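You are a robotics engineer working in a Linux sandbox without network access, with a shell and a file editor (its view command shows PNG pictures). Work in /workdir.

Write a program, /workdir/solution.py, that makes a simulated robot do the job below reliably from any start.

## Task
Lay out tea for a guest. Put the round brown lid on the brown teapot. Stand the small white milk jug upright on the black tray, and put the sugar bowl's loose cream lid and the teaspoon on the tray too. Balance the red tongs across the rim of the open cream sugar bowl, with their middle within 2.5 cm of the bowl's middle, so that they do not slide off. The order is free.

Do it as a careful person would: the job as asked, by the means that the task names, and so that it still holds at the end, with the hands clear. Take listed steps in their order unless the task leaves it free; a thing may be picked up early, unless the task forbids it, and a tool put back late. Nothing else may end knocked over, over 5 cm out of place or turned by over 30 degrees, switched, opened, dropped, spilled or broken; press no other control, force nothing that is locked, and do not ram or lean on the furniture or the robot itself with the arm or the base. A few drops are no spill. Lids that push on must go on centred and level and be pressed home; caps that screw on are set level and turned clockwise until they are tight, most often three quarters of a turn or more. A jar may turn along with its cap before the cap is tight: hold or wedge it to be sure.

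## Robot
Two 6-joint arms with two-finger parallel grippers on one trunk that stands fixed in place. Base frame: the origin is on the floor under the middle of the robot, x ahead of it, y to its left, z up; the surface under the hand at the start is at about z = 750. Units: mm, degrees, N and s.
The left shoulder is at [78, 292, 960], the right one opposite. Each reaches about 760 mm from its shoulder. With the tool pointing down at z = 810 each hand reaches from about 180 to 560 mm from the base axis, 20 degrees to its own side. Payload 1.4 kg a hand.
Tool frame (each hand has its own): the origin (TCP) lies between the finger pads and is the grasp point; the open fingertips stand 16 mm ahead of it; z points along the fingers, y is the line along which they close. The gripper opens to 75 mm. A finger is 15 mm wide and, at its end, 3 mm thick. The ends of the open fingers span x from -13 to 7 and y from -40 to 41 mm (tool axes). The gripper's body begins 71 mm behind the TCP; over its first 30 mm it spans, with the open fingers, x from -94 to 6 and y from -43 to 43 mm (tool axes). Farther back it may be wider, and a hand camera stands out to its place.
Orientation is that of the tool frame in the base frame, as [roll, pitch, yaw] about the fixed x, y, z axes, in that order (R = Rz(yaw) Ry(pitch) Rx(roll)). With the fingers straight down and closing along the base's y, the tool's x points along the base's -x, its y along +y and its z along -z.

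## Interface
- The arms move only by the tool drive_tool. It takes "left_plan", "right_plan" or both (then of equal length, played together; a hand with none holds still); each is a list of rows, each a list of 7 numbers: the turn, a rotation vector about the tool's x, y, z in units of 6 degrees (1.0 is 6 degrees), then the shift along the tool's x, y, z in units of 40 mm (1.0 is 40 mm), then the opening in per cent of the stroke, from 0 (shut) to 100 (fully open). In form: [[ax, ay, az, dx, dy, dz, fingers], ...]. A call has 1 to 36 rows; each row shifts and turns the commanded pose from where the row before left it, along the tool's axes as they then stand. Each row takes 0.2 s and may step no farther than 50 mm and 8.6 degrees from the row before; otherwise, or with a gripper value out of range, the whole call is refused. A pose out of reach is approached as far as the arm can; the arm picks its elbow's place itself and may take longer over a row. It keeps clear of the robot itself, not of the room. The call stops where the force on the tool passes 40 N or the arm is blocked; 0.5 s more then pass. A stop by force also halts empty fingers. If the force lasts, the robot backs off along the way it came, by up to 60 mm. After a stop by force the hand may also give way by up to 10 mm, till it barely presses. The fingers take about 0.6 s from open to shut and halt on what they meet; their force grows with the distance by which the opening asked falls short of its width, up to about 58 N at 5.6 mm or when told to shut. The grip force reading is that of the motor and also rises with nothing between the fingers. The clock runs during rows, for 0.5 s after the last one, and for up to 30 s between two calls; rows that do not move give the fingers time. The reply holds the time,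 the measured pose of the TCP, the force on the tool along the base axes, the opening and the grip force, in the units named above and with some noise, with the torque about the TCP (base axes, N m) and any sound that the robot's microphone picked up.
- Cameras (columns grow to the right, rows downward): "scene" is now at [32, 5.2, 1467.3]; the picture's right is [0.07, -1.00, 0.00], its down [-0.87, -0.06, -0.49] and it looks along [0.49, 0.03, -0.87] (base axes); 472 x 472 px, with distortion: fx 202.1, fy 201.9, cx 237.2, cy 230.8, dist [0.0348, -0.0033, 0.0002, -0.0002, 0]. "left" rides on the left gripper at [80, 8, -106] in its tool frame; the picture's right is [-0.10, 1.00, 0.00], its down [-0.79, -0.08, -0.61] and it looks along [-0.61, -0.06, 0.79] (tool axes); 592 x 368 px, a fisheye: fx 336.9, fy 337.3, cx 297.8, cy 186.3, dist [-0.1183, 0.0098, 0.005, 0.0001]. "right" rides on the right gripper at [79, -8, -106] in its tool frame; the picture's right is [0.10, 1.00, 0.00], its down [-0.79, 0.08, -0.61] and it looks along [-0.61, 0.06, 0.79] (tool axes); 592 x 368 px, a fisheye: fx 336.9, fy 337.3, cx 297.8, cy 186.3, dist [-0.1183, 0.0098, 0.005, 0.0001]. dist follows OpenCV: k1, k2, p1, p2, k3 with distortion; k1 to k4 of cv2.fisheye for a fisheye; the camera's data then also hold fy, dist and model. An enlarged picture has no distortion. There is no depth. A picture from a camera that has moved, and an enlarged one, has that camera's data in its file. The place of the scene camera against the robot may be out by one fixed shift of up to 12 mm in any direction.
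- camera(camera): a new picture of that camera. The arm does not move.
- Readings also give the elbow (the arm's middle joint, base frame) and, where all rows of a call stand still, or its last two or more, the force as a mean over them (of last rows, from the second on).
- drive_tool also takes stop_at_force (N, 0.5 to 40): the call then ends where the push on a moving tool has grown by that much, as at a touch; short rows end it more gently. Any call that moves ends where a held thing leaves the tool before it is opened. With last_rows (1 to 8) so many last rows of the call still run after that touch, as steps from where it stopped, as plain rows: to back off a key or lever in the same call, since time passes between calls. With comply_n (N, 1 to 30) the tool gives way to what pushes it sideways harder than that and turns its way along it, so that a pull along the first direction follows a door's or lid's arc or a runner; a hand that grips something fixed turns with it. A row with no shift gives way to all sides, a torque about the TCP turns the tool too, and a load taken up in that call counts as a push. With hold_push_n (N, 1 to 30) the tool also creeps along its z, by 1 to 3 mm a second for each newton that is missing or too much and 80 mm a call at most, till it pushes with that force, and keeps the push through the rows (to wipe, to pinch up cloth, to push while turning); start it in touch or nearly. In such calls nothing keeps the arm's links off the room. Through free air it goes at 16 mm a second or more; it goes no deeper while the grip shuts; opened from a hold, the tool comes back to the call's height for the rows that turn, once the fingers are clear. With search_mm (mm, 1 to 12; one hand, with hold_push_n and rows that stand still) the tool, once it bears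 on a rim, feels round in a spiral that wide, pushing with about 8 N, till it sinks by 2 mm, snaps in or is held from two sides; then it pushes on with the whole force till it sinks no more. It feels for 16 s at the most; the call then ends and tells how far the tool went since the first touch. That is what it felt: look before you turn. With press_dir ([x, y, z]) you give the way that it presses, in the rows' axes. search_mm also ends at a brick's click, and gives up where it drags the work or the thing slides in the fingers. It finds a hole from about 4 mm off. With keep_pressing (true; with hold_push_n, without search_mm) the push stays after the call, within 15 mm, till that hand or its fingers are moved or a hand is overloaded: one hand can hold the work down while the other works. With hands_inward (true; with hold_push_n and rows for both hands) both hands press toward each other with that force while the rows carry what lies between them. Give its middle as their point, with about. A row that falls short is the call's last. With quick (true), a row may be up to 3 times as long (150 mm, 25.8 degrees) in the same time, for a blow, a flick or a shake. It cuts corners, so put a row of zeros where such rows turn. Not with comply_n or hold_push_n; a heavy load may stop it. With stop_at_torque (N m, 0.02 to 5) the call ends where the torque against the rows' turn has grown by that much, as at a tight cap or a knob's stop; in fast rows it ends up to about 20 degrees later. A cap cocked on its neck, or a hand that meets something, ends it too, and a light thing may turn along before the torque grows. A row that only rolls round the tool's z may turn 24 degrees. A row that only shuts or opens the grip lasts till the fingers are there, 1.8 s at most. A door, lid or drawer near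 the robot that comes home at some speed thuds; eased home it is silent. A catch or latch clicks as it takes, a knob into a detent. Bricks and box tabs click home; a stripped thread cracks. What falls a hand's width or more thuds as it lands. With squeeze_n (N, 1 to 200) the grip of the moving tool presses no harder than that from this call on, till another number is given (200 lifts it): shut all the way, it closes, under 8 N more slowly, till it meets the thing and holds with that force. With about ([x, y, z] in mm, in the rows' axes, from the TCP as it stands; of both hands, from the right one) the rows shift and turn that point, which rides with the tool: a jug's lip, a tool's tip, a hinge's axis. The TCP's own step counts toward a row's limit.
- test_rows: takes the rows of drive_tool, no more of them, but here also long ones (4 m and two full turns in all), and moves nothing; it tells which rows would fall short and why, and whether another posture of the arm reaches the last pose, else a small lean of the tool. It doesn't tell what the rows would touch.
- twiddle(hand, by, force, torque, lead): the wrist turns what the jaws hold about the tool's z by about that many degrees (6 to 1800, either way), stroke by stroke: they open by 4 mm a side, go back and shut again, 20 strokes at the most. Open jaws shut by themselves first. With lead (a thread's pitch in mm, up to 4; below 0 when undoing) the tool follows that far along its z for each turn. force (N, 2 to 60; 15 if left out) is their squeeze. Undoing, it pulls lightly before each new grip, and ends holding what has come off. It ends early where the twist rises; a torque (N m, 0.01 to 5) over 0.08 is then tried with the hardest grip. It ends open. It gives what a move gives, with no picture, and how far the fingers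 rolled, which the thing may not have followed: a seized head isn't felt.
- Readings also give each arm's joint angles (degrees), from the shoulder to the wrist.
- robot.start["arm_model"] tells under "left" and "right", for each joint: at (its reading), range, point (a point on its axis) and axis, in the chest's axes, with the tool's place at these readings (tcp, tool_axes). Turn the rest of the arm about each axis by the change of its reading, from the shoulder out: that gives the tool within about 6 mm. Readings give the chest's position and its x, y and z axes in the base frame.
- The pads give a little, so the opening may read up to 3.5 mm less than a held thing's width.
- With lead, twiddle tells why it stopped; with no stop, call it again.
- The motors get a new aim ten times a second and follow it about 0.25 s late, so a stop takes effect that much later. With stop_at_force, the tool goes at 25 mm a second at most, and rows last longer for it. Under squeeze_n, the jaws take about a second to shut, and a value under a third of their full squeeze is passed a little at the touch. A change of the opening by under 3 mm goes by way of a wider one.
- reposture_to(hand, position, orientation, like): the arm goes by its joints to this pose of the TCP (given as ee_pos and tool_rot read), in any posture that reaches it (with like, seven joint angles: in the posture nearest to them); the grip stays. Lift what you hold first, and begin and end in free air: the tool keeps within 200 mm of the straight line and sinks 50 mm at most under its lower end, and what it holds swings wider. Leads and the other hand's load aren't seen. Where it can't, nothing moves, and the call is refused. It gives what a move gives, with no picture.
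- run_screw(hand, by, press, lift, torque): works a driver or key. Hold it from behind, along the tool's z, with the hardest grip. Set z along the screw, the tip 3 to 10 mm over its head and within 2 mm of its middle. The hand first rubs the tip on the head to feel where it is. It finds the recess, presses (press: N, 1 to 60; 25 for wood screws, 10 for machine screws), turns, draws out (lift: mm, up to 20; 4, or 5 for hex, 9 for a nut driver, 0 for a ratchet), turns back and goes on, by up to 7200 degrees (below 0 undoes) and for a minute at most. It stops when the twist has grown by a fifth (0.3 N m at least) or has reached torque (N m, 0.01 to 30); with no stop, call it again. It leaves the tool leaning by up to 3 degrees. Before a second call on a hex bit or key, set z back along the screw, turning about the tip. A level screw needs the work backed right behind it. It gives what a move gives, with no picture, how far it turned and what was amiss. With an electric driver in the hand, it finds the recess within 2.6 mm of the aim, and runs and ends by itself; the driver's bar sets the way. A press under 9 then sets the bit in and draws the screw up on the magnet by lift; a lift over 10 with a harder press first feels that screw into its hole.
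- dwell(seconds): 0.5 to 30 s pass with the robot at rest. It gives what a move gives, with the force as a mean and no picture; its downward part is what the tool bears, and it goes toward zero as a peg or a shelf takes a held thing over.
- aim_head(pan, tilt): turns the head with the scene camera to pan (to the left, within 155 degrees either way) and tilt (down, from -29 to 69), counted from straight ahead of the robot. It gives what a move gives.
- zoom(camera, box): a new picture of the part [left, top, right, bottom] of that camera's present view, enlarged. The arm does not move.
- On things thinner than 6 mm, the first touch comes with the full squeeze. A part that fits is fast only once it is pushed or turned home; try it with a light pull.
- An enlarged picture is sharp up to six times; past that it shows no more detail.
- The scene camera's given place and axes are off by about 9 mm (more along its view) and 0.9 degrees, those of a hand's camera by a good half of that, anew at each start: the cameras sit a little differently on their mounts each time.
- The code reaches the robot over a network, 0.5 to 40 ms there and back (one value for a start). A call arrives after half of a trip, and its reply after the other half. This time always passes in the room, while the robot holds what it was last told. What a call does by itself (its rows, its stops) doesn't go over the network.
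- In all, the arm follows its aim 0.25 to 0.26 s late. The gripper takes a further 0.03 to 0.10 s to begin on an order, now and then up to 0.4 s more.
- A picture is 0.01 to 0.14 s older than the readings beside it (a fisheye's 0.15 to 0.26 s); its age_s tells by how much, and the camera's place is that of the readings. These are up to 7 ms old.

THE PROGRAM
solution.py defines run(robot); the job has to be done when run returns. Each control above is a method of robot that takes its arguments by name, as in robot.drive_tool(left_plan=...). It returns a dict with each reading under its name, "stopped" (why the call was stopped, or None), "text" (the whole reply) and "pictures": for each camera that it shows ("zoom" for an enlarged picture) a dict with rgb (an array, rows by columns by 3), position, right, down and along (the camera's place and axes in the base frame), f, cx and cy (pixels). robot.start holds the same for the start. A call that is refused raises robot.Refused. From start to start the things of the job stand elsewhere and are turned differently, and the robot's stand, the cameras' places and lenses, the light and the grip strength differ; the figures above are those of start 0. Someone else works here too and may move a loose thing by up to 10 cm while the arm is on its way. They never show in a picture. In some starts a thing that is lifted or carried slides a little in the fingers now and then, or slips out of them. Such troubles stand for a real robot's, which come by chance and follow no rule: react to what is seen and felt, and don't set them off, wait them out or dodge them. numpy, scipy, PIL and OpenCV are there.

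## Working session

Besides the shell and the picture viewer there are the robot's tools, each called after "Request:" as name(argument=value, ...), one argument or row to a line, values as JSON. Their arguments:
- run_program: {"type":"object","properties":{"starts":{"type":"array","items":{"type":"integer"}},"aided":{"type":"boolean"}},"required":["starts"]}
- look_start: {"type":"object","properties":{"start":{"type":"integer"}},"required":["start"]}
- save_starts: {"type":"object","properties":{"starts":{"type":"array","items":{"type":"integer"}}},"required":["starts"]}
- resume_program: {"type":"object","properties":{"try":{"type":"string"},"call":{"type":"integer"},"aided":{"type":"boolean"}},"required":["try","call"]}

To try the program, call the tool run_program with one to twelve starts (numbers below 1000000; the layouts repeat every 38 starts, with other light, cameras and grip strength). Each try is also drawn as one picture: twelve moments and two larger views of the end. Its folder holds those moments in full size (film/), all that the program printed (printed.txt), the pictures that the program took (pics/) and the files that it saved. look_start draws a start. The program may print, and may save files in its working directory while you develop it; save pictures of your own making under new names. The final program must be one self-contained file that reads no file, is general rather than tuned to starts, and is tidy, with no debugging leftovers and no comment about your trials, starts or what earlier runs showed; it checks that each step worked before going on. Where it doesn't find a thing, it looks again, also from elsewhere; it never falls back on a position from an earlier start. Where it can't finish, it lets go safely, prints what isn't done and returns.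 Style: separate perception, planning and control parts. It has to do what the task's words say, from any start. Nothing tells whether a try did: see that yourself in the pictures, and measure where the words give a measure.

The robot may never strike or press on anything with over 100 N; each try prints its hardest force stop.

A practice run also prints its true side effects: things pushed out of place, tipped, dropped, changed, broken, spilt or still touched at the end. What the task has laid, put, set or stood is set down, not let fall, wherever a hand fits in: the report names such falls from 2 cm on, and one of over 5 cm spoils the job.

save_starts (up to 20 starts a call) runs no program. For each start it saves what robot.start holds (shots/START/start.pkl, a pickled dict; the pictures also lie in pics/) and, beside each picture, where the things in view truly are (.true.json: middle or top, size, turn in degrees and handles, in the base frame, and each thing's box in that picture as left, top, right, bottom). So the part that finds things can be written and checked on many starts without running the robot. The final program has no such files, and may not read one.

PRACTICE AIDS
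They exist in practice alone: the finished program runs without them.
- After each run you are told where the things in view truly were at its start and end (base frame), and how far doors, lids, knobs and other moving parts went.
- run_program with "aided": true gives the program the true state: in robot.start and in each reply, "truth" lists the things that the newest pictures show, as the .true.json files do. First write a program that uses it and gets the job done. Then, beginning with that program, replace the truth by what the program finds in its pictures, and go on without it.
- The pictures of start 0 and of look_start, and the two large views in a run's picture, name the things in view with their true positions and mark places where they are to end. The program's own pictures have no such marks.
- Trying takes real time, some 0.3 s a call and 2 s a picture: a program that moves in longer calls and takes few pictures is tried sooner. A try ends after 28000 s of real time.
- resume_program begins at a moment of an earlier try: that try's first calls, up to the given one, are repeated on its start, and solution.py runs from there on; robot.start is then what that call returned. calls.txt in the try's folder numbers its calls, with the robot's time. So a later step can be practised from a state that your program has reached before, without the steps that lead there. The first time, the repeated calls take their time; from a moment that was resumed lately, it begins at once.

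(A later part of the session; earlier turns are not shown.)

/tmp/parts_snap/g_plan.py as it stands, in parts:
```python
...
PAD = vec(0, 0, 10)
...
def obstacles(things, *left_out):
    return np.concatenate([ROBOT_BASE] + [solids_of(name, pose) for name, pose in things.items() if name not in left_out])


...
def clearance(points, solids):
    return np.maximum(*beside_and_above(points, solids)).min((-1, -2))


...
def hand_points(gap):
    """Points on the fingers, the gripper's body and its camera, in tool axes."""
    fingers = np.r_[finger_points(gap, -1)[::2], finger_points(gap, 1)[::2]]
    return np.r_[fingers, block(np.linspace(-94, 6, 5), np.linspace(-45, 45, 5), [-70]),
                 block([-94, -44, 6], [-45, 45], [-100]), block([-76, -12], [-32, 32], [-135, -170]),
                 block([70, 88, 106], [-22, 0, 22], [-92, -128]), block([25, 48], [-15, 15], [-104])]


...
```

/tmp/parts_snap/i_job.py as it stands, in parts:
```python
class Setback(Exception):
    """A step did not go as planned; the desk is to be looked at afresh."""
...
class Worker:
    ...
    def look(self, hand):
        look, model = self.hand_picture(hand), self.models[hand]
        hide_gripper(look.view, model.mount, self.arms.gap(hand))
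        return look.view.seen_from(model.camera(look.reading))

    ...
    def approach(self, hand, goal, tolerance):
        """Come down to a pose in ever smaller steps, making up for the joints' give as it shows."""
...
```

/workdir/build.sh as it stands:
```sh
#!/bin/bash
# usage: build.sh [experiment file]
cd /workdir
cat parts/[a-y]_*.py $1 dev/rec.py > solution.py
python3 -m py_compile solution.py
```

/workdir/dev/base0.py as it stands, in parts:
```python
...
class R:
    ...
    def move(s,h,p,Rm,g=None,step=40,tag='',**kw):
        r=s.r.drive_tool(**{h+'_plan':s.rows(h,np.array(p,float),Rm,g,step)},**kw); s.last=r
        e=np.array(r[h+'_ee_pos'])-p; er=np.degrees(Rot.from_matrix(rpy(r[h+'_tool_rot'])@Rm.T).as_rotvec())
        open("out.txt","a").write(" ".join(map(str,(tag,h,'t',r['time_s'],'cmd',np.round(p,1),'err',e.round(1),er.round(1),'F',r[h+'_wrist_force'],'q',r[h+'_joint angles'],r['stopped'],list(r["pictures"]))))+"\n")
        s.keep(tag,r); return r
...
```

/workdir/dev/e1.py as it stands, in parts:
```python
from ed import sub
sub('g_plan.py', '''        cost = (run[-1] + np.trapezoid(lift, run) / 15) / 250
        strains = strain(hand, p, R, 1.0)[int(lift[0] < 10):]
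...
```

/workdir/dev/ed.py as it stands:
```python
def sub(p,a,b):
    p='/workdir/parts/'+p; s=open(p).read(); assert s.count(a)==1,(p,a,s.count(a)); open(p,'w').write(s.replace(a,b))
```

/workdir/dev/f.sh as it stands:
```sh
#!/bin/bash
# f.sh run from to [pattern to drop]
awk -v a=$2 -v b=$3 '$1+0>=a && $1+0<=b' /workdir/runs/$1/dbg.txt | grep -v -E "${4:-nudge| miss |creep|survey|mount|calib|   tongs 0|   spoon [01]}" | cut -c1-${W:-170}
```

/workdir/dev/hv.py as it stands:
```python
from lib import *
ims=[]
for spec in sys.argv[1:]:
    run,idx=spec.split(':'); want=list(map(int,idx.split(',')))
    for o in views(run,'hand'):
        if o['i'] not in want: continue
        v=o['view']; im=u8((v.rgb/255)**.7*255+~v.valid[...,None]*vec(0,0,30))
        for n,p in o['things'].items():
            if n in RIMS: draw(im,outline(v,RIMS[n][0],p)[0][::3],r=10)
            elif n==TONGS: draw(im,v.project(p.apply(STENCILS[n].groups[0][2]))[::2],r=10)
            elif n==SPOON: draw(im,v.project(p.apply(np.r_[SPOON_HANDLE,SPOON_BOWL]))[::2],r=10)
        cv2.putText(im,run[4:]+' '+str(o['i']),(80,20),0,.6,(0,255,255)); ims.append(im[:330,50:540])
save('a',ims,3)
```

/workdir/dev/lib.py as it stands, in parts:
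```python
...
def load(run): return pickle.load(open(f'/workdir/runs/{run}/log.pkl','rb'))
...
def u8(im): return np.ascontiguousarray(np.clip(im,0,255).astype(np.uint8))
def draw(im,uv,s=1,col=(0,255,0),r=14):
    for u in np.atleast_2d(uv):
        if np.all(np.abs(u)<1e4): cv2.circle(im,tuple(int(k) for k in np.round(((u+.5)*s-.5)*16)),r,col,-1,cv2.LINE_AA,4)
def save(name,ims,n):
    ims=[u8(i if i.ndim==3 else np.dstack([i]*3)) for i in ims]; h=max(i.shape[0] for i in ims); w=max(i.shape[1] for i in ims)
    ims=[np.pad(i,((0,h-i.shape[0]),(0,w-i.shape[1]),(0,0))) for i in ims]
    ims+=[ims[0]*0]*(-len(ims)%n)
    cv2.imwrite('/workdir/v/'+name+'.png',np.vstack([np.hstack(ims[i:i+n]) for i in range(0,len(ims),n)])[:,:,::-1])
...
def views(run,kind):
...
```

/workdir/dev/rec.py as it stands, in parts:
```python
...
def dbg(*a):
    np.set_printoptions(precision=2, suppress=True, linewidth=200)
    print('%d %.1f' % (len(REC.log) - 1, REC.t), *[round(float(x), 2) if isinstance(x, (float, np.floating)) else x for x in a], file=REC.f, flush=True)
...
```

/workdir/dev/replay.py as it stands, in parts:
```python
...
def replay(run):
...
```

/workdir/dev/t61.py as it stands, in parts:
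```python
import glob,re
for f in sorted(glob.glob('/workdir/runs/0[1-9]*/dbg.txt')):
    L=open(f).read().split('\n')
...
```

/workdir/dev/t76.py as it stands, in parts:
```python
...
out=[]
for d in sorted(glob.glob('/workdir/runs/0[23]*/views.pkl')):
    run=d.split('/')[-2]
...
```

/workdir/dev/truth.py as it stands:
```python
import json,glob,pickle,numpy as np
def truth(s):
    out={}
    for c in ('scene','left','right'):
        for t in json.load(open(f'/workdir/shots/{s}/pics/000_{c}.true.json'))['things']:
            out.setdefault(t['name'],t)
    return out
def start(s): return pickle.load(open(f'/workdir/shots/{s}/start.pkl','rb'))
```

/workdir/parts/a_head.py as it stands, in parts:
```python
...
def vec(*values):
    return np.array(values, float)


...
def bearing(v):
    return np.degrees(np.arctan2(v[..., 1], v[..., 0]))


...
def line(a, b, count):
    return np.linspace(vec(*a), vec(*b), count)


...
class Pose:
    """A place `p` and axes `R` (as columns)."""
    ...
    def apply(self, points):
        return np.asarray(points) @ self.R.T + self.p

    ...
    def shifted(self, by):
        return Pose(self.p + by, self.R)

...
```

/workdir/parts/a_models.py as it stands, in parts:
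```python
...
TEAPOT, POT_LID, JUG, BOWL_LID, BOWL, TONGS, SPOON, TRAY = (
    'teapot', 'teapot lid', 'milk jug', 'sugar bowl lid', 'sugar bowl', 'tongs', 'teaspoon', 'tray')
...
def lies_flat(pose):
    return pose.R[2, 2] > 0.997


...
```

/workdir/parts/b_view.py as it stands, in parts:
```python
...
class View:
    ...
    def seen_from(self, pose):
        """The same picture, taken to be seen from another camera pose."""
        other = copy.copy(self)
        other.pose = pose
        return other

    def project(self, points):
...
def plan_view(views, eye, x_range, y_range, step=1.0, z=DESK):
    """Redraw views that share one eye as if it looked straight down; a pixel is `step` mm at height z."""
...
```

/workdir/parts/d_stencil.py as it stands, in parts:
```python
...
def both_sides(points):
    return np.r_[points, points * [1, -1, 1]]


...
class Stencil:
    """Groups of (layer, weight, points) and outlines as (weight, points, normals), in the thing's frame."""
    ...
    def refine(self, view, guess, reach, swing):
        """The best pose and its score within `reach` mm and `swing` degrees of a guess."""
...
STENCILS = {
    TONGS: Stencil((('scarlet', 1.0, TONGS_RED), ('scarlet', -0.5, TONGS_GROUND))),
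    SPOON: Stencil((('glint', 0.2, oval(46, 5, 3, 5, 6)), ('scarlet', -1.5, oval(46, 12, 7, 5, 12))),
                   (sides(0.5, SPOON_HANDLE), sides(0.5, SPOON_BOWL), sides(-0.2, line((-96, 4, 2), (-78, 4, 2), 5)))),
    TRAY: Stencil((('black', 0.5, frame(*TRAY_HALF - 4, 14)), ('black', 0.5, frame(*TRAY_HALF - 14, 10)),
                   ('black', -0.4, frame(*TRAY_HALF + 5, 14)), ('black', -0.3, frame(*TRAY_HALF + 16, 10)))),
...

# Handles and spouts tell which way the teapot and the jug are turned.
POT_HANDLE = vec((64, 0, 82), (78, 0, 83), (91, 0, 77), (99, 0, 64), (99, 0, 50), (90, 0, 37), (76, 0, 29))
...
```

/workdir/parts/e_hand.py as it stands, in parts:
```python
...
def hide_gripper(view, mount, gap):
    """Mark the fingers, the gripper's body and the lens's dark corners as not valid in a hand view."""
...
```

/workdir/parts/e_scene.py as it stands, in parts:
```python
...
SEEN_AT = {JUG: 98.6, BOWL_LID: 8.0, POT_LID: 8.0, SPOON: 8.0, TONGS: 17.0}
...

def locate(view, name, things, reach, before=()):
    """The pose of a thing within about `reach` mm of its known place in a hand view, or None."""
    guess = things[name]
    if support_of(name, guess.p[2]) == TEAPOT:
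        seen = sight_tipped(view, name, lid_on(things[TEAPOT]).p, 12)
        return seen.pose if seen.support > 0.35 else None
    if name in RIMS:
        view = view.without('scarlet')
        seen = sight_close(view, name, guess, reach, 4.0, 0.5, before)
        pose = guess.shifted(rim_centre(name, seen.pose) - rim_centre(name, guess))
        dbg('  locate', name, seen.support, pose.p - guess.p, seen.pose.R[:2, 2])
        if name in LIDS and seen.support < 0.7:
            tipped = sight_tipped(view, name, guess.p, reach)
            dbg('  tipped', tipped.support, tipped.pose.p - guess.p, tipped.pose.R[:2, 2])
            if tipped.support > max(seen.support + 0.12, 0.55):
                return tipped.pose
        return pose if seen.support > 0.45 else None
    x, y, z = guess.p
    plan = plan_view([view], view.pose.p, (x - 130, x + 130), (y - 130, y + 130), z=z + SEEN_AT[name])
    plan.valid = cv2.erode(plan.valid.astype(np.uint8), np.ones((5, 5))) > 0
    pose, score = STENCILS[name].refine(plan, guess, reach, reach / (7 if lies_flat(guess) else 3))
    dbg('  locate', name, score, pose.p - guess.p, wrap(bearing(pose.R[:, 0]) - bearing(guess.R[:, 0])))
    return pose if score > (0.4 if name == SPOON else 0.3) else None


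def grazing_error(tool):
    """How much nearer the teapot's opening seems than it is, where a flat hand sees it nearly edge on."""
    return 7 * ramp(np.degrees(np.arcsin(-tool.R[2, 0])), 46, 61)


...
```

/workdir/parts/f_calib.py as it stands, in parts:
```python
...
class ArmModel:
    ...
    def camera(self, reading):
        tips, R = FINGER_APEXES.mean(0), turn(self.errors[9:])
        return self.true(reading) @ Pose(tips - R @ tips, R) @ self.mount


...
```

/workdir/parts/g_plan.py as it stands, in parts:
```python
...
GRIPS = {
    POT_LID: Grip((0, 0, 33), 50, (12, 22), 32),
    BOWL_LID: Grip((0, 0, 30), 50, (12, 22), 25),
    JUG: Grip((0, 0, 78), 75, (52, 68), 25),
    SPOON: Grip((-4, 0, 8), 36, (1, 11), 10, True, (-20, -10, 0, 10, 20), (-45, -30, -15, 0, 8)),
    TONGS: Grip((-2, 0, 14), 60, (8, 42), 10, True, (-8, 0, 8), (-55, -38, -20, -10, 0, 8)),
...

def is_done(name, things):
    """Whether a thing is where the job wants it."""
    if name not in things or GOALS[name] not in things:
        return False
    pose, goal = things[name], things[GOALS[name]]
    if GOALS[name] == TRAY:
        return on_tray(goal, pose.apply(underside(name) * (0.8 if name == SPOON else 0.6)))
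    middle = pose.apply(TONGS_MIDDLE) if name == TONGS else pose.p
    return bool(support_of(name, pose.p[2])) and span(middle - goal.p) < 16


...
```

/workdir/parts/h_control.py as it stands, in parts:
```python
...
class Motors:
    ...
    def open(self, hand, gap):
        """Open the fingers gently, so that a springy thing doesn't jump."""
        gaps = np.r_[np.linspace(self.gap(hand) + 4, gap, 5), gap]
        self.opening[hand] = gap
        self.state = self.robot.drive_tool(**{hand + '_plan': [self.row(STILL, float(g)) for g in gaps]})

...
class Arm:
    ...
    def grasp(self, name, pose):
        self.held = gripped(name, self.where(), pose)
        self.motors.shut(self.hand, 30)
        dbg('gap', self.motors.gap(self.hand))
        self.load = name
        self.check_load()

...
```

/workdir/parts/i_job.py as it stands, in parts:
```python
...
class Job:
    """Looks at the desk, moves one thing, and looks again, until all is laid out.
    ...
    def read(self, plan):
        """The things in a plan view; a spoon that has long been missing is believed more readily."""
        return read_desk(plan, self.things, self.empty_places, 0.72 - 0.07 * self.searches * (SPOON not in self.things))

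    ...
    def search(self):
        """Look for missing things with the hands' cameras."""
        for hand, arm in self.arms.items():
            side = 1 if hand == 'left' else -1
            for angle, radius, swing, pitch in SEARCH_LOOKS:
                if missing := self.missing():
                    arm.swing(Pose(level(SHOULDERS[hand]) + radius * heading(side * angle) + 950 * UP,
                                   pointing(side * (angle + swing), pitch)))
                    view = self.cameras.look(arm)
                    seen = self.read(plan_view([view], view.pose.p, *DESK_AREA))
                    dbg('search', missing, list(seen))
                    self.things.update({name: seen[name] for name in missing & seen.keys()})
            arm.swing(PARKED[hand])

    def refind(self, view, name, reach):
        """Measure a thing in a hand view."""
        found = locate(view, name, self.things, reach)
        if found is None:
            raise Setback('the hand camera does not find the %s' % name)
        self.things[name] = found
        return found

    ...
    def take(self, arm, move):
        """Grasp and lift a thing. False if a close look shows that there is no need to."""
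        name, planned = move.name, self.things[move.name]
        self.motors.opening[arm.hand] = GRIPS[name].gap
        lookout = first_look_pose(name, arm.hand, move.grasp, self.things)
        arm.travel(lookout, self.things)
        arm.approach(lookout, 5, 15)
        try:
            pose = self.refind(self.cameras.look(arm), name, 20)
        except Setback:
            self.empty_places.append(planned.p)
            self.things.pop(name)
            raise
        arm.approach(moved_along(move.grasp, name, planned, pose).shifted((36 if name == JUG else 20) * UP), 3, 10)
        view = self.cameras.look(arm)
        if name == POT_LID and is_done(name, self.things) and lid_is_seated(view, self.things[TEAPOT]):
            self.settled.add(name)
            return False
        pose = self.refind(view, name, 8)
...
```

```bash
cd /workdir; dev/f.sh 037_start6 415 490 'nudge| miss |creep|survey|mount|calib|   spoon [01]' | cut -c1-150; cd dev; python3 hv.py 037_start6:428,435,468,475,488,499,563,570,579
```

```text
415 411.7   tongs 0.9
415 411.7 MOVE tongs left 3.41 True -10.0 [471.2  284.4  773.85] [310.18 117.21 809.  ]
423 428.1   locate tongs 0.59 [-2.67  0.67  0.  ] 0.36
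428 431.3   locate tongs 0.63 [-0.67  0.67  0.  ] 0.0
432 434.2 pad at [ 7.81  1.06 13.14] 750.0
433        TRUE tongs [466. 295. 765.   0.] -86.0 
433 437.1 gap 12.8
436        TRUE tongs [463. 296. 766.   1.] -86.0 
437        TRUE tongs [461. 296. 767.   1.] -86.0 
438        TRUE tongs [464. 295. 772.   1.] -86.0 
439        TRUE tongs [464. 295. 777.   1.] -86.0 
440        TRUE tongs [466. 294. 785.   0.] -86.0 
441        TRUE tongs [465. 295. 791.   0.] -86.0 
443 443.5   held [ 1.  0. -1.] 0.0
443 443.5 carry 1.55 [310.18 117.21 809.  ] 61.71
444        TRUE tongs [445. 187. 775.  90.] -71.0 
444 446.5       stop: stopped in row 11 (left hand): the held thing left the tool; the commanded pose is now the measured one
444 446.5 SETBACK the fingers do not hold the tongs
460 456.7   tongs 0.82
460 456.7 MOVE tongs left 1.83 True 10.0 [446.13 184.79 773.85] [310.13 117.2  809.  ]
468 473.9   locate tongs 0.43 [ 18.67 -16.67   0.  ] 5.0
475 478.8   locate tongs 0.38 [-1.56 -4.67  0.  ] 2.0
479        TRUE tongs [445. 186. 772.  91.] -71.0 
480        TRUE tongs [445. 186. 770.  90.] -71.0 
481        TRUE tongs [446. 187. 775.  90.] -70.0 
485 486.1 pad at [ 0.15  0.66 10.95] 750.0
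486        TRUE tongs [453. 190. 775.  90.] -64.0 
486 488.0 gap 27.8
489        TRUE tongs [451. 190. 776.  90.] -64.0 
490        TRUE tongs [452. 190. 784.  90.] -64.0 
```

View /workdir/v/a.png

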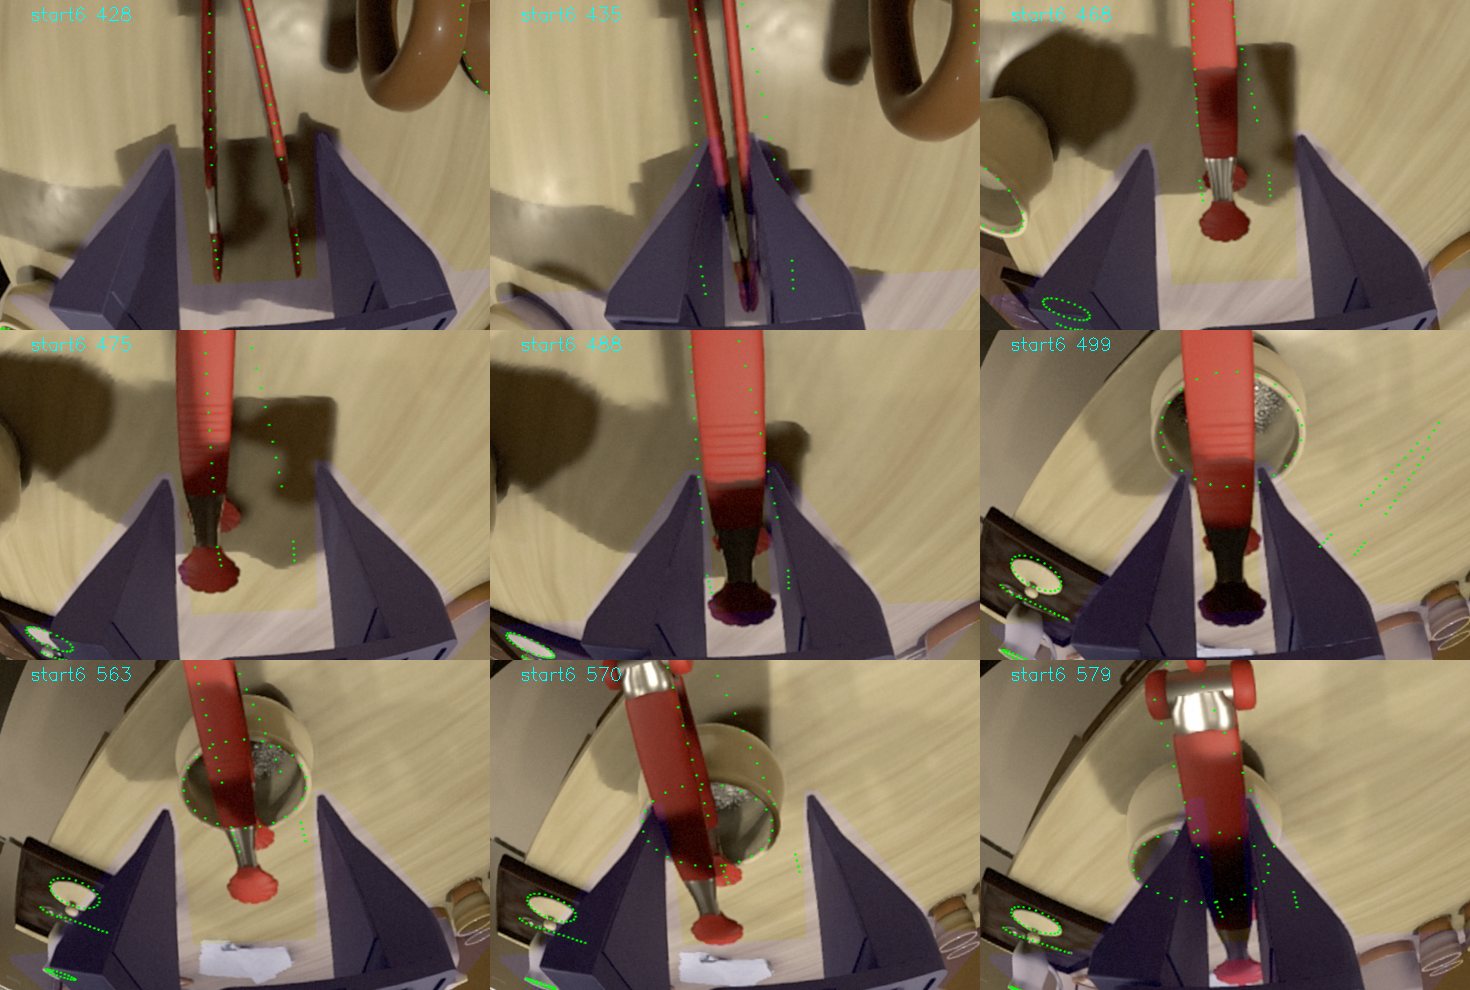

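```bash
cd /workdir; sed -n 440,462p runs/037_start6/calls.txt | cut -c1-200; cd dev; python3 - <<'E'
from lib import *
L=load('037_start6')
for i in (0,443,444,450,451,452,460): print(i,L[i][0],list(L[i][1]['pictures']), [k for k in L[i][1] if k not in ('pictures',)][:30] if i==444 else '')
print([t for t in L[468][1]['truth'] if t['name']=='tongs'])
print([t for t in L[423][1]['truth'] if t['name']=='tongs'])
E
grep -l "resume\|start\['pictures'\]" e*.py; cat e31.py | head -40
```

```text
440 441.8 s drive_tool
441 442.5 s drive_tool
442 443.5 s dwell
443 443.5 s camera
444 446.5 s drive_tool
445 447.3 s drive_tool
446 448.0 s drive_tool
447 448.7 s drive_tool
448 449.4 s drive_tool
449 450.1 s drive_tool
450 451.0 s drive_tool
451 456.7 s drive_tool
452 456.7 s camera
453 456.7 s zoom
454 456.7 s zoom
455 456.8 s zoom
456 456.8 s zoom
457 456.8 s zoom
458 456.9 s zoom
459 456.9 s zoom
460 456.9 s zoom
461 468.5 s drive_tool
462 469.4 s drive_tool
0 start ['scene', 'right', 'left'] 
443 camera ['left'] 
444 drive_tool [] ['stopped', 'text', 'time_s', 'left_ee_pos', 'left_tool_rot', 'left_wrist_force', 'left_torque', 'left_finger_gap', 'left_gripper_force', 'left_joint angles', 'left_elbow', 'right_ee_pos', 'right_tool_rot', 'right_wrist_force', 'right_torque', 'right_finger_gap', 'right_gripper_force', 'right_joint angles', 'right_elbow', "left joints allow a turn about the tool's z of", 'chest position', 'chest axes', 'head pan, tilt', 'stopped in row 11 (left hand)', 'truth', 'args']
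450 drive_tool [] 
451 drive_tool [] 
452 camera ['scene'] 
460 zoom ['zoom'] 
[{'name': 'tongs', 'centre': [445.0, 187.0, 775.0], 'size': [165.0, 33.0, 30.0], 'yaw': -71.0, 'tilt': 90, 'foot_top_z': [749.0, 801.0], 'handles': [[439.0, 202.0, 764.0]]}]
[{'name': 'tongs', 'centre': [476.0, 296.0, 765.0], 'size': [165.0, 33.0, 30.0], 'yaw': -79.0, 'tilt': 0, 'foot_top_z': [750.0, 780.0], 'handles': [[464.0, 312.0, 765.0]]}]
e31.py
e33.py


_follow = Arm.follow
_dropped = set()
def _dropping_follow(self, path, step):
    if not self.load or self.load in _dropped:
        return _follow(self, path, step)
    _dropped.add(self.load)
    m = self.motors
    rng = np.random.default_rng(int(abs(m.robot.start['left_ee_pos'][0]) * 100 + m.robot.start['pictures']['scene']['f'] * 1000) + len(_dropped))
    sag = max(-m.give(self.hand)[2], 0)
    rows = m.rows(self.hand, [self.model.reading_for(p).shifted(sag * UP) for p in path], step)
    k = min(int(rng.integers(7, 23)), len(rows) - 1)
    rows = rows[:k + 2]
    for r in rows[k:]: r[6] = min(100.0, (m.gap(self.hand) + 30) / 0.75)
    dbg('DROP', self.load, k)
    m.state = m.robot.drive_tool(**{self.hand + '_plan': rows})
    m.aim[self.hand] = m.reading(self.hand); m.opening[self.hand] = rows[-1][6] * 0.75
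    self.load = None
    raise Setback('dropped')
Arm.follow = _dropping_follow
```

```bash
cd /workdir/dev; cat > t80.py <<'E'
from lib import *
BAND = np.concatenate([line((-55, y, 22), (18, y, 36), 10) for y in (-8, 0, 8)] + [line((62, 0, 45), (78, 0, 48), 6)])
BESIDE = both_sides(np.r_[line((-55, 20, 22), (18, 20, 36), 10), line((34, 0, 39), (46, 0, 42), 3), line((92, 2, 51), (92, 10, 51), 2)])
S=Stencil((('scarlet',1.0,BAND),('scarlet',-0.5,BESIDE)))
def both(view,guess):
    x,y,z=guess.p
    plan = plan_view([view], view.pose.p, (x - 130, x + 130), (y - 130, y + 130), z=z + 17)
    plan.valid = cv2.erode(plan.valid.astype(np.uint8), np.ones((5, 5))) > 0
    return STENCILS[TONGS].refine(plan, guess, 20, 3), S.refine(plan, guess, 30, 10)
if __name__=='__main__':
    ims=[]
    for o in views('037_start6','hand'):
        if o['i'] in (365,369,423,428,468,475,537,543,563,570):
            (p1,s1),(p2,s2)=both(o['view'],o['things'][TONGS]); v=o['view']
            t=[t for t in o['truth'] if t['name']=='tongs'][0]
            print(o['i'],round(s1,2),round(s2,2),p2.p,bearing(p2.R[:,0]),t['centre'],t['yaw'])
            im=u8((v.rgb/255)**.7*255); draw(im,v.project(p2.apply(BAND)),r=14); draw(im,v.project(p2.apply(BESIDE)),col=(0,0,255),r=14); ims.append(im[:330,50:540])
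    save('a',ims[3:9],3)
E
python3 t80.py
```

```text
365 0.59 0.26 [459.72 324.28 750.  ] -100.00000000000001 [471.0, 301.0, 765.0] -90.0
369 0.63 0.26 [451.72 318.39 750.  ] -94.2857142857143 [471.0, 301.0, 765.0] -90.0
423 0.59 0.27 [459.78 320.06 750.  ] -88.75000000000003 [476.0, 296.0, 765.0] -79.0
428 0.63 0.27 [462.11 298.5  750.  ] -84.01785714285717 [476.0, 296.0, 765.0] -79.0
468 0.43 0.67 [442.56 185.78 750.  ] -71.87499999999999 [445.0, 187.0, 775.0] -71.0
475 0.39 0.62 [442.06 189.94 750.  ] -69.99999999999999 [445.0, 187.0, 775.0] -71.0
537 0.41 0.79 [296.79 128.33 809.  ] -37.50000000000001 [299.0, 133.0, 840.0] -37.0
543 0.42 0.62 [289.74 133.06 809.  ] -36.875000000000014 [299.0, 133.0, 840.0] -37.0
563 0.49 0.83 [298.13 127.06 809.  ] -38.75000000000003 [299.0, 133.0, 840.0] -37.0
570 0.48 0.81 [303.18 124.22 809.  ] -37.053571428571445 [299.0, 133.0, 840.0] -37.0
```

View /workdir/v/a.png

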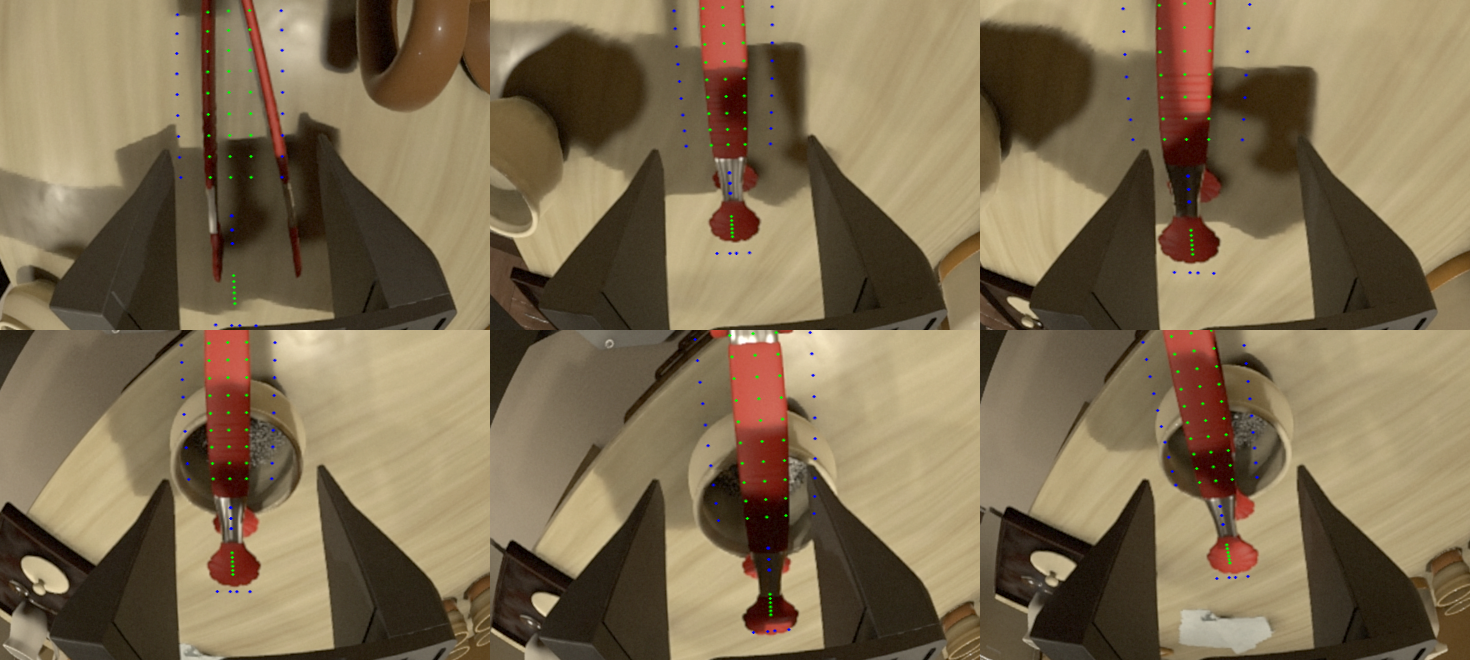

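```bash
cd /workdir/dev; cat > t81.py <<'E'
from t80 import *
import re
rows=[]
for d in sorted(glob.glob('/workdir/runs/03[%s]_*'%sys.argv[1])):
    run=os.path.basename(d)
    if not os.path.exists(d+'/views.pkl'): continue
    idx=set(map(int,re.findall(r'(?m)^(\d+) \S+   locate tongs',open(d+'/dbg.txt').read())))
    L=load(run)
    for o in replay(run):
        if o['kind']=='hand' and o['i'] in idx:
            v=pic(L[o['i']][1]); hide_gripper(v,Pose(*o['mount']),o['gap']); v=v.seen_from(Pose(*o['pose']))
            (p1,s1),(p2,s2)=both(v,Pose(*o['things'][TONGS]))
            t=[t for t in o['truth'] or [] if t['name']=='tongs']
            rows.append((round(float(s2),2),round(float(s1),2),run,o['i'],t and t[0].get('tilt')))
for r in sorted(rows)[::-1][:22]: print(r)
print(len(rows))
E
(python3 t81.py 0-4 > /tmp/a.txt 2>&1 &) ; python3 t81.py 5-7; sleep 20; cat /tmp/a.txt
```

```text
(0.83, 0.49, '037_start6', 563, 90)
(0.81, 0.48, '037_start6', 570, 90)
(0.79, 0.41, '037_start6', 537, 90)
(0.67, 0.43, '037_start6', 468, 90)
(0.62, 0.42, '037_start6', 543, 90)
(0.62, 0.39, '037_start6', 475, 90)
(0.38, 0.83, '036_start172', 308, 0)
(0.38, 0.81, '035_start167', 290, 0)
(0.37, 0.83, '036_start173', 314, 0)
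(0.36, 0.79, '035_start167', 296, 0)
(0.36, 0.75, '036_start172', 313, 0)
(0.36, 0.62, '035_start163', 391, 0)
(0.35, 0.8, '037_start0', 393, 0)
(0.35, 0.8, '035_start160', 319, 0)
(0.35, 0.73, '036_start179', 340, 0)
(0.35, 0.73, '035_start165', 333, 0)
(0.34, 0.81, '036_start168', 316, 0)
(0.34, 0.79, '036_start178', 317, 0)
(0.34, 0.76, '036_start175', 330, 0)
(0.34, 0.76, '036_start171', 300, 0)
(0.34, 0.74, '036_start174', 335, 0)
(0.34, 0.69, '037_start21', 449, 0)
74
(0.38, 0.82, '034_start151', 306, 0)
(0.38, 0.82, '033_start142', 309, 0)
(0.37, 0.8, '033_start132', 329, 0)
(0.37, 0.77, '034_start144', 307, 0)
(0.37, 0.77, '033_start143', 308, 0)
(0.36, 0.79, '033_start137', 338, 0)
(0.36, 0.78, '033_start142', 314, 0)
(0.36, 0.76, '034_start146', 384, 0)
(0.35, 0.77, '033_start132', 334, 0)
(0.35, 0.75, '034_start154', 337, 0)
(0.35, 0.75, '034_start152', 319, 0)
(0.34, 0.78, '033_start134', 331, 0)
(0.34, 0.76, '033_start135', 347, 0)
(0.34, 0.75, '033_start136', 314, 0)
(0.34, 0.73, '034_start151', 311, 0)
(0.34, 0.71, '034_start149', 315, 0)
(0.34, 0.71, '034_start145', 348, 0)
(0.34, 0.71, '034_start144', 312, 0)
(0.33, 0.78, '033_start140', 430, 0)
(0.33, 0.71, '033_start143', 313, 0)
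(0.33, 0.71, '033_start135', 352, 0)
(0.32, 0.73, '034_start149', 310, 0)
46
```

```bash
cd /workdir/dev; cp -r ../parts ../parts_bak_2; cat ed.py; PYTHONPATH=. python3 - <<'E'
from ed import sub
sub('d_stencil.py', """# Handles and spouts tell which way""", """# Tongs that have fallen may stand on one arm; the other then shows as a broad band.
TONGS_BAND = np.concatenate([line((-55, y, 22), (18, y, 36), 10) for y in (-8, 0, 8)]
                            + [line((62, 0, 45), (78, 0, 48), 6)])
TONGS_BAND_GROUND = both_sides(np.r_[line((-55, 20, 22), (18, 20, 36), 10), line((34, 0, 39), (46, 0, 42), 3),
                                     line((92, 2, 51), (92, 10, 51), 2)])
TONGS_ON_SIDE = Stencil((('scarlet', 1.0, TONGS_BAND), ('scarlet', -0.5, TONGS_BAND_GROUND)))

# Handles and spouts tell which way""")
sub('e_scene.py', """    x, y, z = guess.p
    plan = plan_view([view], view.pose.p, (x - 130, x + 130), (y - 130, y + 130), z=z + SEEN_AT[name])
    plan.valid = cv2.erode(plan.valid.astype(np.uint8), np.ones((5, 5))) > 0
    pose, score = STENCILS[name].refine(plan, guess, reach, reach / (7 if lies_flat(guess) else 3))
""", """    swing = reach / (7 if lies_flat(guess) else 3)
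    pose, score = STENCILS[name].refine(close_plan(view, name, guess), guess, reach, swing)
""")
sub('e_scene.py', """def locate(view, name, things, reach, before=()):""", '''def close_plan(view, name, guess):
    """A hand view of a flat thing, redrawn as if from above."""
    x, y, z = guess.p
    plan = plan_view([view], view.pose.p, (x - 130, x + 130), (y - 130, y + 130), z=z + SEEN_AT[name])
    plan.valid = cv2.erode(plan.valid.astype(np.uint8), np.ones((5, 5))) > 0
    return plan


def locate(view, name, things, reach, before=()):''')
sub('e_scene.py', """def grazing_error(tool):""", '''def tongs_on_side(view, guess):
    """The pose of the tongs if a hand view shows them standing on one arm, or else None."""
    pose, score = TONGS_ON_SIDE.refine(close_plan(view, TONGS, guess), guess, 30, 10)
    dbg('  on side', score)
    return pose if score > 0.5 else None


def grazing_error(tool):''')
sub('g_plan.py', """def is_done(name, things):""", '''def plan_tipping(grasp, pose, things):
    """Tool poses that straddle the upper arm of tongs on their side and push it over to where there is more room."""
    start = Pose(pose.apply(vec(5, 0, 34)) - grasp.R @ PAD, grasp.R)
    pushes = np.outer([45, -45], pose.R[:, 1])
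    room = clearance(start.apply(hand_points(GRIPS[TONGS].gap)) + pushes[:, None], obstacles(things, TONGS))
    return [start.shifted(share * pushes[room.argmax()]) for share in np.linspace(0, 1, 4)] if room.max() > 3 else []


def is_done(name, things):''')
sub('i_job.py', """        try:
            pose = self.refind(self.cameras.look(arm), name, 20)
        except Setback:""", """        view = self.cameras.look(arm)
        if name == TONGS and (pose := tongs_on_side(view, planned)):
            for step in plan_tipping(move.grasp, pose, self.things):
                arm.approach(step, 2, 6)
            raise Setback('they had to be laid flat first')
        try:
            pose = self.refind(view, name, 20)
        except Setback:""")
E
cat > e34.py <<'E'


_job_init = Job.__init__
def _resumed_init(self, robot):
    if 'left' not in robot.start['pictures']:
        robot.start = dict(robot.dwell(seconds=0.5))
        robot.start['pictures'] = {c: robot.camera(camera=c)['pictures'][c] for c in ('left', 'right', 'scene')}
    _job_init(self, robot)
Job.__init__ = _resumed_init
_next_up = Job.next_up
Job.next_up = lambda self: [n for n in _next_up(self) if n == TONGS]
E
cd ..; ./build.sh dev/e34.py
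```

```text
def sub(p,a,b):
    p='/workdir/parts/'+p; s=open(p).read(); assert s.count(a)==1,(p,a,s.count(a)); open(p,'w').write(s.replace(a,b))
```

Request:
resume_program(
  try="037_start6",
  call=451,
  aided=true,
)

```text
start 6: the program ran to its end; ended at 586 s after 141 calls; force stops 0; side effects: teapot lid was dropped, not set down; picture: runs/039_start6/film.png
truly, at the start (base frame, mm): teapot lid middle [548.0, 118.0, 770.0], turned 101.0 degrees; teapot middle [603.0, 380.0, 797.0], turned -94.0 degrees; milk jug middle [558.0, -60.0, 800.0], turned 0.0 degrees; tea tray top [340.0, -292.0, 755.0], turned 94.0 degrees; sugar bowl lid middle [661.0, 59.0, 768.0], turned -21.0 degrees; teaspoon middle [451.0, 78.0, 757.0], turned -68.0 degrees; tongs middle [471.0, 301.0, 765.0], turned -90.0 degrees; sugar bowl middle [313.0, 125.0, 782.0], turned 150.0 degrees; leather tray middle [340.0, -292.0, 761.0], turned 94.0 degrees; top desk drawer middle [459.0, 80.0, 613.0], slid to 0.0 (shut 0.0, open 360.0)
truly, at the end (base frame, mm): teapot lid middle [605.0, 374.0, 770.0], turned 130.0 degrees; teapot middle [521.0, 430.0, 797.0], turned -94.0 degrees; milk jug middle [371.0, -373.0, 805.0], turned -2.0 degrees; tea tray top [340.0, -292.0, 755.0], turned 94.0 degrees; sugar bowl lid middle [317.0, -211.0, 773.0], turned -62.0 degrees; teaspoon middle [350.0, -313.0, 762.0], turned 179.0 degrees; tongs middle [319.0, 132.0, 824.0], turned -36.0 degrees; sugar bowl middle [313.0, 125.0, 782.0], turned 150.0 degrees; leather tray middle [340.0, -292.0, 761.0], turned 94.0 degrees; tea bag middle [547.0, -510.0, 760.0]
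truly, parts that move: top desk drawer slides from 0 (shut) to 360 (open) mm: 0 at the start, 0 to 0 on the way, 0 at the end; kettle lid turns from 0 (shut) to 80 (open) degrees: 0 at the start, 0 to 0 on the way, 0 at the end; kettle switch turns from 0 (shut) to 14 (open) degrees: 0 at the start, 0 to 0 on the way, 0 at the end; earbud case lid turns from 0 (shut) to 100 (open) degrees: -0 at the start, -0 to -0 on the way, -0 at the end; middle desk drawer slides from 0 (shut) to 360 (open) mm: 0 at the start, 0 to 0 on the way, 0 at the end; desk light switch rocker turns from -7 (shut) to 7 (open) degrees: 7 at the start, 7 to 7 on the way, 7 at the end; kettle lid button slides from 0 (shut) to 3 (open) mm: -0 at the start, -0 to -0 on the way, -0 at the end
Moving the tongs: they had to be laid flat first.
Not done: the lid is not on the teapot; the sugar bowl's lid is not on the tray; the teaspoon is not on the tray; the milk jug is not on the tray.
```

```bash
cd /workdir; dev/f.sh 039_start6 0 200 ' miss |creep|survey|mount|calib|   spoon [01]' | cut -c1-130 | head -75
```

```text
44 489.6   tongs 0.81
44 489.6 MOVE tongs left 1.83 True 10.0 [436.57 189.23 773.85] [302.52 121.41 809.  ]
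45 502.7     nudge [ -6.82  -5.83 -75.82] [6.56 5.92 7.78] 15.0 [2.2, 0.3, 1.2]
46 503.6     nudge [ -3.62  -1.23 -63.82] [ 8.13  5.41 10.78] 15.0 [4.6, -0.5, 1.6]
47 504.5     nudge [ -2.02   0.17 -49.72] [ 9.07  4.87 11.68] 15.0 [0.7, -0.3, 1.1]
48 505.4     nudge [ -0.12  -0.03 -34.52] [ 8.58  4.95 11.48] 15.0 [0.4, -0.6, 2.4]
49 506.4     nudge [  1.28  -0.13 -18.02] [7.27 5.08 9.98] 14.42 [-6.0, 1.9, 0.5]
52 508.2   on side 0.68
52 508.2     nudge [ -0.66   1.93 -30.11] [ 8.97  4.37 11.5 ] 6.0 [-0.2, -0.3, 1.2]
53 508.9     nudge [ -0.36   0.63 -23.41] [ 9.13  4.33 10.8 ] 6.0 [2.4, -0.6, 2.1]
54 509.7     nudge [  0.74   0.13 -17.41] [ 8.29  4.39 10.8 ] 6.0 [-0.7, -0.6, 3.0]
55 510.4     nudge [ 1.44  1.83 -9.91] [7.07 2.6  9.3 ] 6.0 [0.5, -0.6, 2.2]
56 511.1     nudge [-0.16  0.93 -5.11] [ 7.67  2.22 10.5 ] 4.09 [-1.7, -0.6, 1.4]
57 511.8     nudge [13.86  5.8  -1.06] [ 7.88  1.67 10.59] 0.0 [1.8, -1.4, 1.0]
58 512.5     nudge [7.36 0.8  1.94] [4.68 2.61 7.59] -1.55 [-7.0, 1.2, 0.8]
59 513.2     nudge [15.29  5.85 -1.01] [5.73 1.96 9.04] 0.0 [1.4, 0.3, 0.3]
60        TRUE tongs [446. 187. 775.  88.] -70.0 
60 514.0     nudge [ 7.29  0.45 -1.31] [3.03 3.26 9.34] 0.0 [-4.9, 0.4, 0.3]
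61        TRUE tongs [447. 188. 776.  85.] -70.0 
61 514.7     nudge [ 5.29 -0.15 -1.91] [-0.07  3.54  9.94] 0.0 [-1.7, -0.7, 0.2]
62 515.4     nudge [ 4.69 -0.05 -1.21] [-3.17  3.54  9.24] 0.97 [-9.8, 2.0, 1.1]
63        TRUE tongs [449. 189. 777.  80.] -69.0 
63 516.1     nudge [15.93  5.71  0.24] [-3.55  2.77  8.81] -0.19 [-5.6, 0.2, 0.6]
64        TRUE tongs [464. 194. 778.  47.] -66.0 
64 516.8 SETBACK they had to be laid flat first
64 516.8     nudge [ 0.08 -0.02 24.  ] [2.9  3.98 9.51] -7.0 [-2.6, -0.3, 0.9]
65        TRUE tongs [464. 194. 778.  49.] -66.0 
65 517.6     nudge [ 0.88 -0.22 22.7 ] [2.05 4.2  3.81] -7.0 [3.2, -1.0, -0.8]
66 518.4     nudge [ 1.08 -0.22 19.6 ] [ 1.23  4.35 -0.09] -7.0 [-2.9, 0.9, -2.5]
67        TRUE tongs [465. 194. 778.  46.] -66.0 
67 519.1     nudge [-1.12  0.28 14.1 ] [ 2.68  4.   -1.59] -7.0 [5.0, -1.4, -1.4]
68        TRUE tongs [483. 201. 765.   0.] -64.0 
68 519.8     nudge [-1.22  0.28  6.  ] [ 3.56  3.81 -0.49] -4.8 [0.7, 0.2, -2.2]
80 527.1   tongs 0.91
80 527.1 MOVE tongs left 2.27 True 5.0 [466.43 198.53 773.96] [302.61 121.39 809.  ]
81 538.3     nudge [ -3.89  -6.12 -75.19] [3.67 6.19 7.62] 15.0 [-9.9, 3.2, -1.8]
82 539.2     nudge [ -4.19  -1.62 -64.69] [ 6.69  5.97 12.12] 15.0 [-4.6, 1.4, 0.2]
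83 540.1     nudge [ -1.39  -0.52 -48.99] [ 6.83  6.   11.42] 15.0 [0.4, 1.8, 1.5]
84 541.1     nudge [ -0.59   1.08 -33.29] [ 7.    4.77 10.72] 15.0 [1.9, -1.0, 2.1]
85 542.0     nudge [ -0.39   1.48 -18.29] [ 7.21  3.61 10.72] 14.63 [-0.8, 0.6, 1.6]
88 543.7   on side 0.23
88 543.7   locate tongs 0.61 [ 2.89 -1.78  0.  ] 0.36
88 543.7     nudge [  2.71  -1.42 -26.38] [7.19 3.68 8.45] 10.0 [0.7, 1.1, 0.6]
89 544.5     nudge [  1.31  -0.72 -18.18] [ 6.69  3.97 10.25] 10.0 [-4.0, 1.7, 1.7]
90 545.2     nudge [-1.49  0.08 -8.28] [ 8.58  3.68 10.35] 6.62 [-0.2, 0.2, 1.4]
93 547.0   locate tongs 0.57 [ 0.67 -2.22  0.  ] 0.43
93 547.0     nudge [  0.4   -2.47 -21.18] [8.32 3.92 9.88] 5.0 [-0.6, -0.1, 0.2]
94 547.7     nudge [  0.6   -0.97 -15.78] [7.84 4.15 9.48] 5.0 [-1.6, 1.4, 2.0]
95 548.4     nudge [  0.7   -1.17 -10.18] [7.32 5.03 8.88] 5.0 [-4.2, 2.4, 0.9]
96 549.1     nudge [-3.2   0.93 -6.18] [10.72  3.75  9.88] 4.95 [5.3, -0.9, 0.6]
97 549.9 pad at [-0.19 -0.24 11.63] 750.0
98        TRUE tongs [476. 197. 765.   1.] -64.0 
98 552.4 gap 13.0
100 553.4     nudge [ 0.07 -0.02 23.99] [10.66  3.8   9.72] -7.0 [-1.2, 0.3, 1.2]
101 554.1     nudge [ 0.77 -0.52 23.09] [9.91 4.31 3.62] -7.0 [4.1, -1.1, -1.9]
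102        TRUE tongs [472. 198. 766.   2.] -63.0 
102 554.9     nudge [ 4.47 -1.22 22.09] [ 5.67  5.38 -2.38] -7.0 [-1.3, 0.9, -2.9]
103        TRUE tongs [470. 199. 769.   2.] -63.0 
103 555.6     nudge [ 5.57 -1.72 18.39] [ 1.44  6.73 -5.68] -7.0 [6.4, -2.7, -3.6]
104        TRUE tongs [473. 198. 775.   2.] -63.0 
104 556.3     nudge [ 2.67 -0.52 12.89] [ 0.44  6.74 -7.18] -7.0 [-5.2, 2.2, -2.9]
105        TRUE tongs [476. 197. 782.   1.] -63.0 
105 557.0     nudge [-0.73  0.08  5.69] [ 1.97  6.51 -6.98] -4.56 [4.5, -1.4, -4.1]
106        TRUE tongs [476. 196. 787.   1.] -63.0 
107        TRUE tongs [475. 196. 792.   1.] -63.0 
109 559.5   held [0. 0. 0.] 0.0
109 559.5 carry 1.57 [302.61 121.39 809.  ] 59.53
110        TRUE tongs [310. 127. 857.   2.] -43.0 
112 566.4   held [ 1.  0. -2.] 0.01
112 566.4   locate sugar bowl 0.76 [ 3.54 -2.06  4.14] [-0.02  0.  ]
112 566.4     nudge [ -1.05  -4.08 -31.21] [ 4.53  2.02 -1.14] 4.0 [3.7, -1.4, -0.7]
113        TRUE tongs [310. 126. 852.   2.] -43.0 
113 567.7     nudge [ -0.95  -2.98 -25.91] [ 5.17  3.77 -2.44] 4.0 [3.8, -2.1, -1.5]
114        TRUE tongs [309. 124. 849.   1.] -43.0 
114 568.4     nudge [  0.05  -1.38 -22.91] [ 4.84  4.26 -1.44] 4.0 [3.5, -2.7, 0.4]
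```

```bash
cd /workdir; cp dev/e34.py dev/e35.py; cat >> dev/e35.py <<'E'
_plan_tipping = plan_tipping
def plan_tipping(grasp, pose, things):
    steps = _plan_tipping(grasp, pose, things)
    return [Pose(2 * steps[0].p - s.p, s.R) for s in steps]
E
./build.sh dev/e35.py
```

```text
(no output)
```

Request:
resume_program(
  try="037_start6",
  call=451,
  aided=true,
)

```text
start 6: the program ran to its end; ended at 586 s after 141 calls; force stops 0; side effects: tongs tipped; teapot lid was dropped, not set down; picture: runs/040_start6/film.png
truly, at the start (base frame, mm): teapot lid middle [548.0, 118.0, 770.0], turned 101.0 degrees; teapot middle [603.0, 380.0, 797.0], turned -94.0 degrees; milk jug middle [558.0, -60.0, 800.0], turned 0.0 degrees; tea tray top [340.0, -292.0, 755.0], turned 94.0 degrees; sugar bowl lid middle [661.0, 59.0, 768.0], turned -21.0 degrees; teaspoon middle [451.0, 78.0, 757.0], turned -68.0 degrees; tongs middle [471.0, 301.0, 765.0], turned -90.0 degrees; sugar bowl middle [313.0, 125.0, 782.0], turned 150.0 degrees; leather tray middle [340.0, -292.0, 761.0], turned 94.0 degrees; top desk drawer middle [459.0, 80.0, 613.0], slid to 0.0 (shut 0.0, open 360.0)
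truly, at the end (base frame, mm): teapot lid middle [605.0, 374.0, 770.0], turned 130.0 degrees; teapot middle [521.0, 430.0, 797.0], turned -94.0 degrees; milk jug middle [371.0, -373.0, 805.0], turned -2.0 degrees; tea tray top [340.0, -292.0, 755.0], turned 94.0 degrees; sugar bowl lid middle [317.0, -211.0, 773.0], turned -62.0 degrees; teaspoon middle [350.0, -313.0, 762.0], turned 179.0 degrees; tongs middle [305.0, 119.0, 824.0], turned -57.0 degrees; sugar bowl middle [313.0, 125.0, 782.0], turned 150.0 degrees; leather tray middle [340.0, -292.0, 761.0], turned 94.0 degrees; tea bag middle [547.0, -510.0, 760.0]
truly, parts that move: top desk drawer slides from 0 (shut) to 360 (open) mm: 0 at the start, 0 to 0 on the way, 0 at the end; kettle lid turns from 0 (shut) to 80 (open) degrees: 0 at the start, 0 to 0 on the way, 0 at the end; earbud case lid turns from 0 (shut) to 100 (open) degrees: -0 at the start, -0 to -0 on the way, -0 at the end; desk light switch rocker turns from -7 (shut) to 7 (open) degrees: 7 at the start, 7 to 7 on the way, 7 at the end; kettle lid button slides from 0 (shut) to 3 (open) mm: -0 at the start, -0 to -0 on the way, -0 at the end; kettle switch turns from 0 (shut) to 14 (open) degrees: 0 at the start, 0 to 0 on the way, 0 at the end; middle desk drawer slides from 0 (shut) to 360 (open) mm: 0 at the start, 0 to 0 on the way, 0 at the end
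Moving the tongs: they had to be laid flat first.
Not done: the lid is not on the teapot; the sugar bowl's lid is not on the tray; the teaspoon is not on the tray; the milk jug is not on the tray.
```

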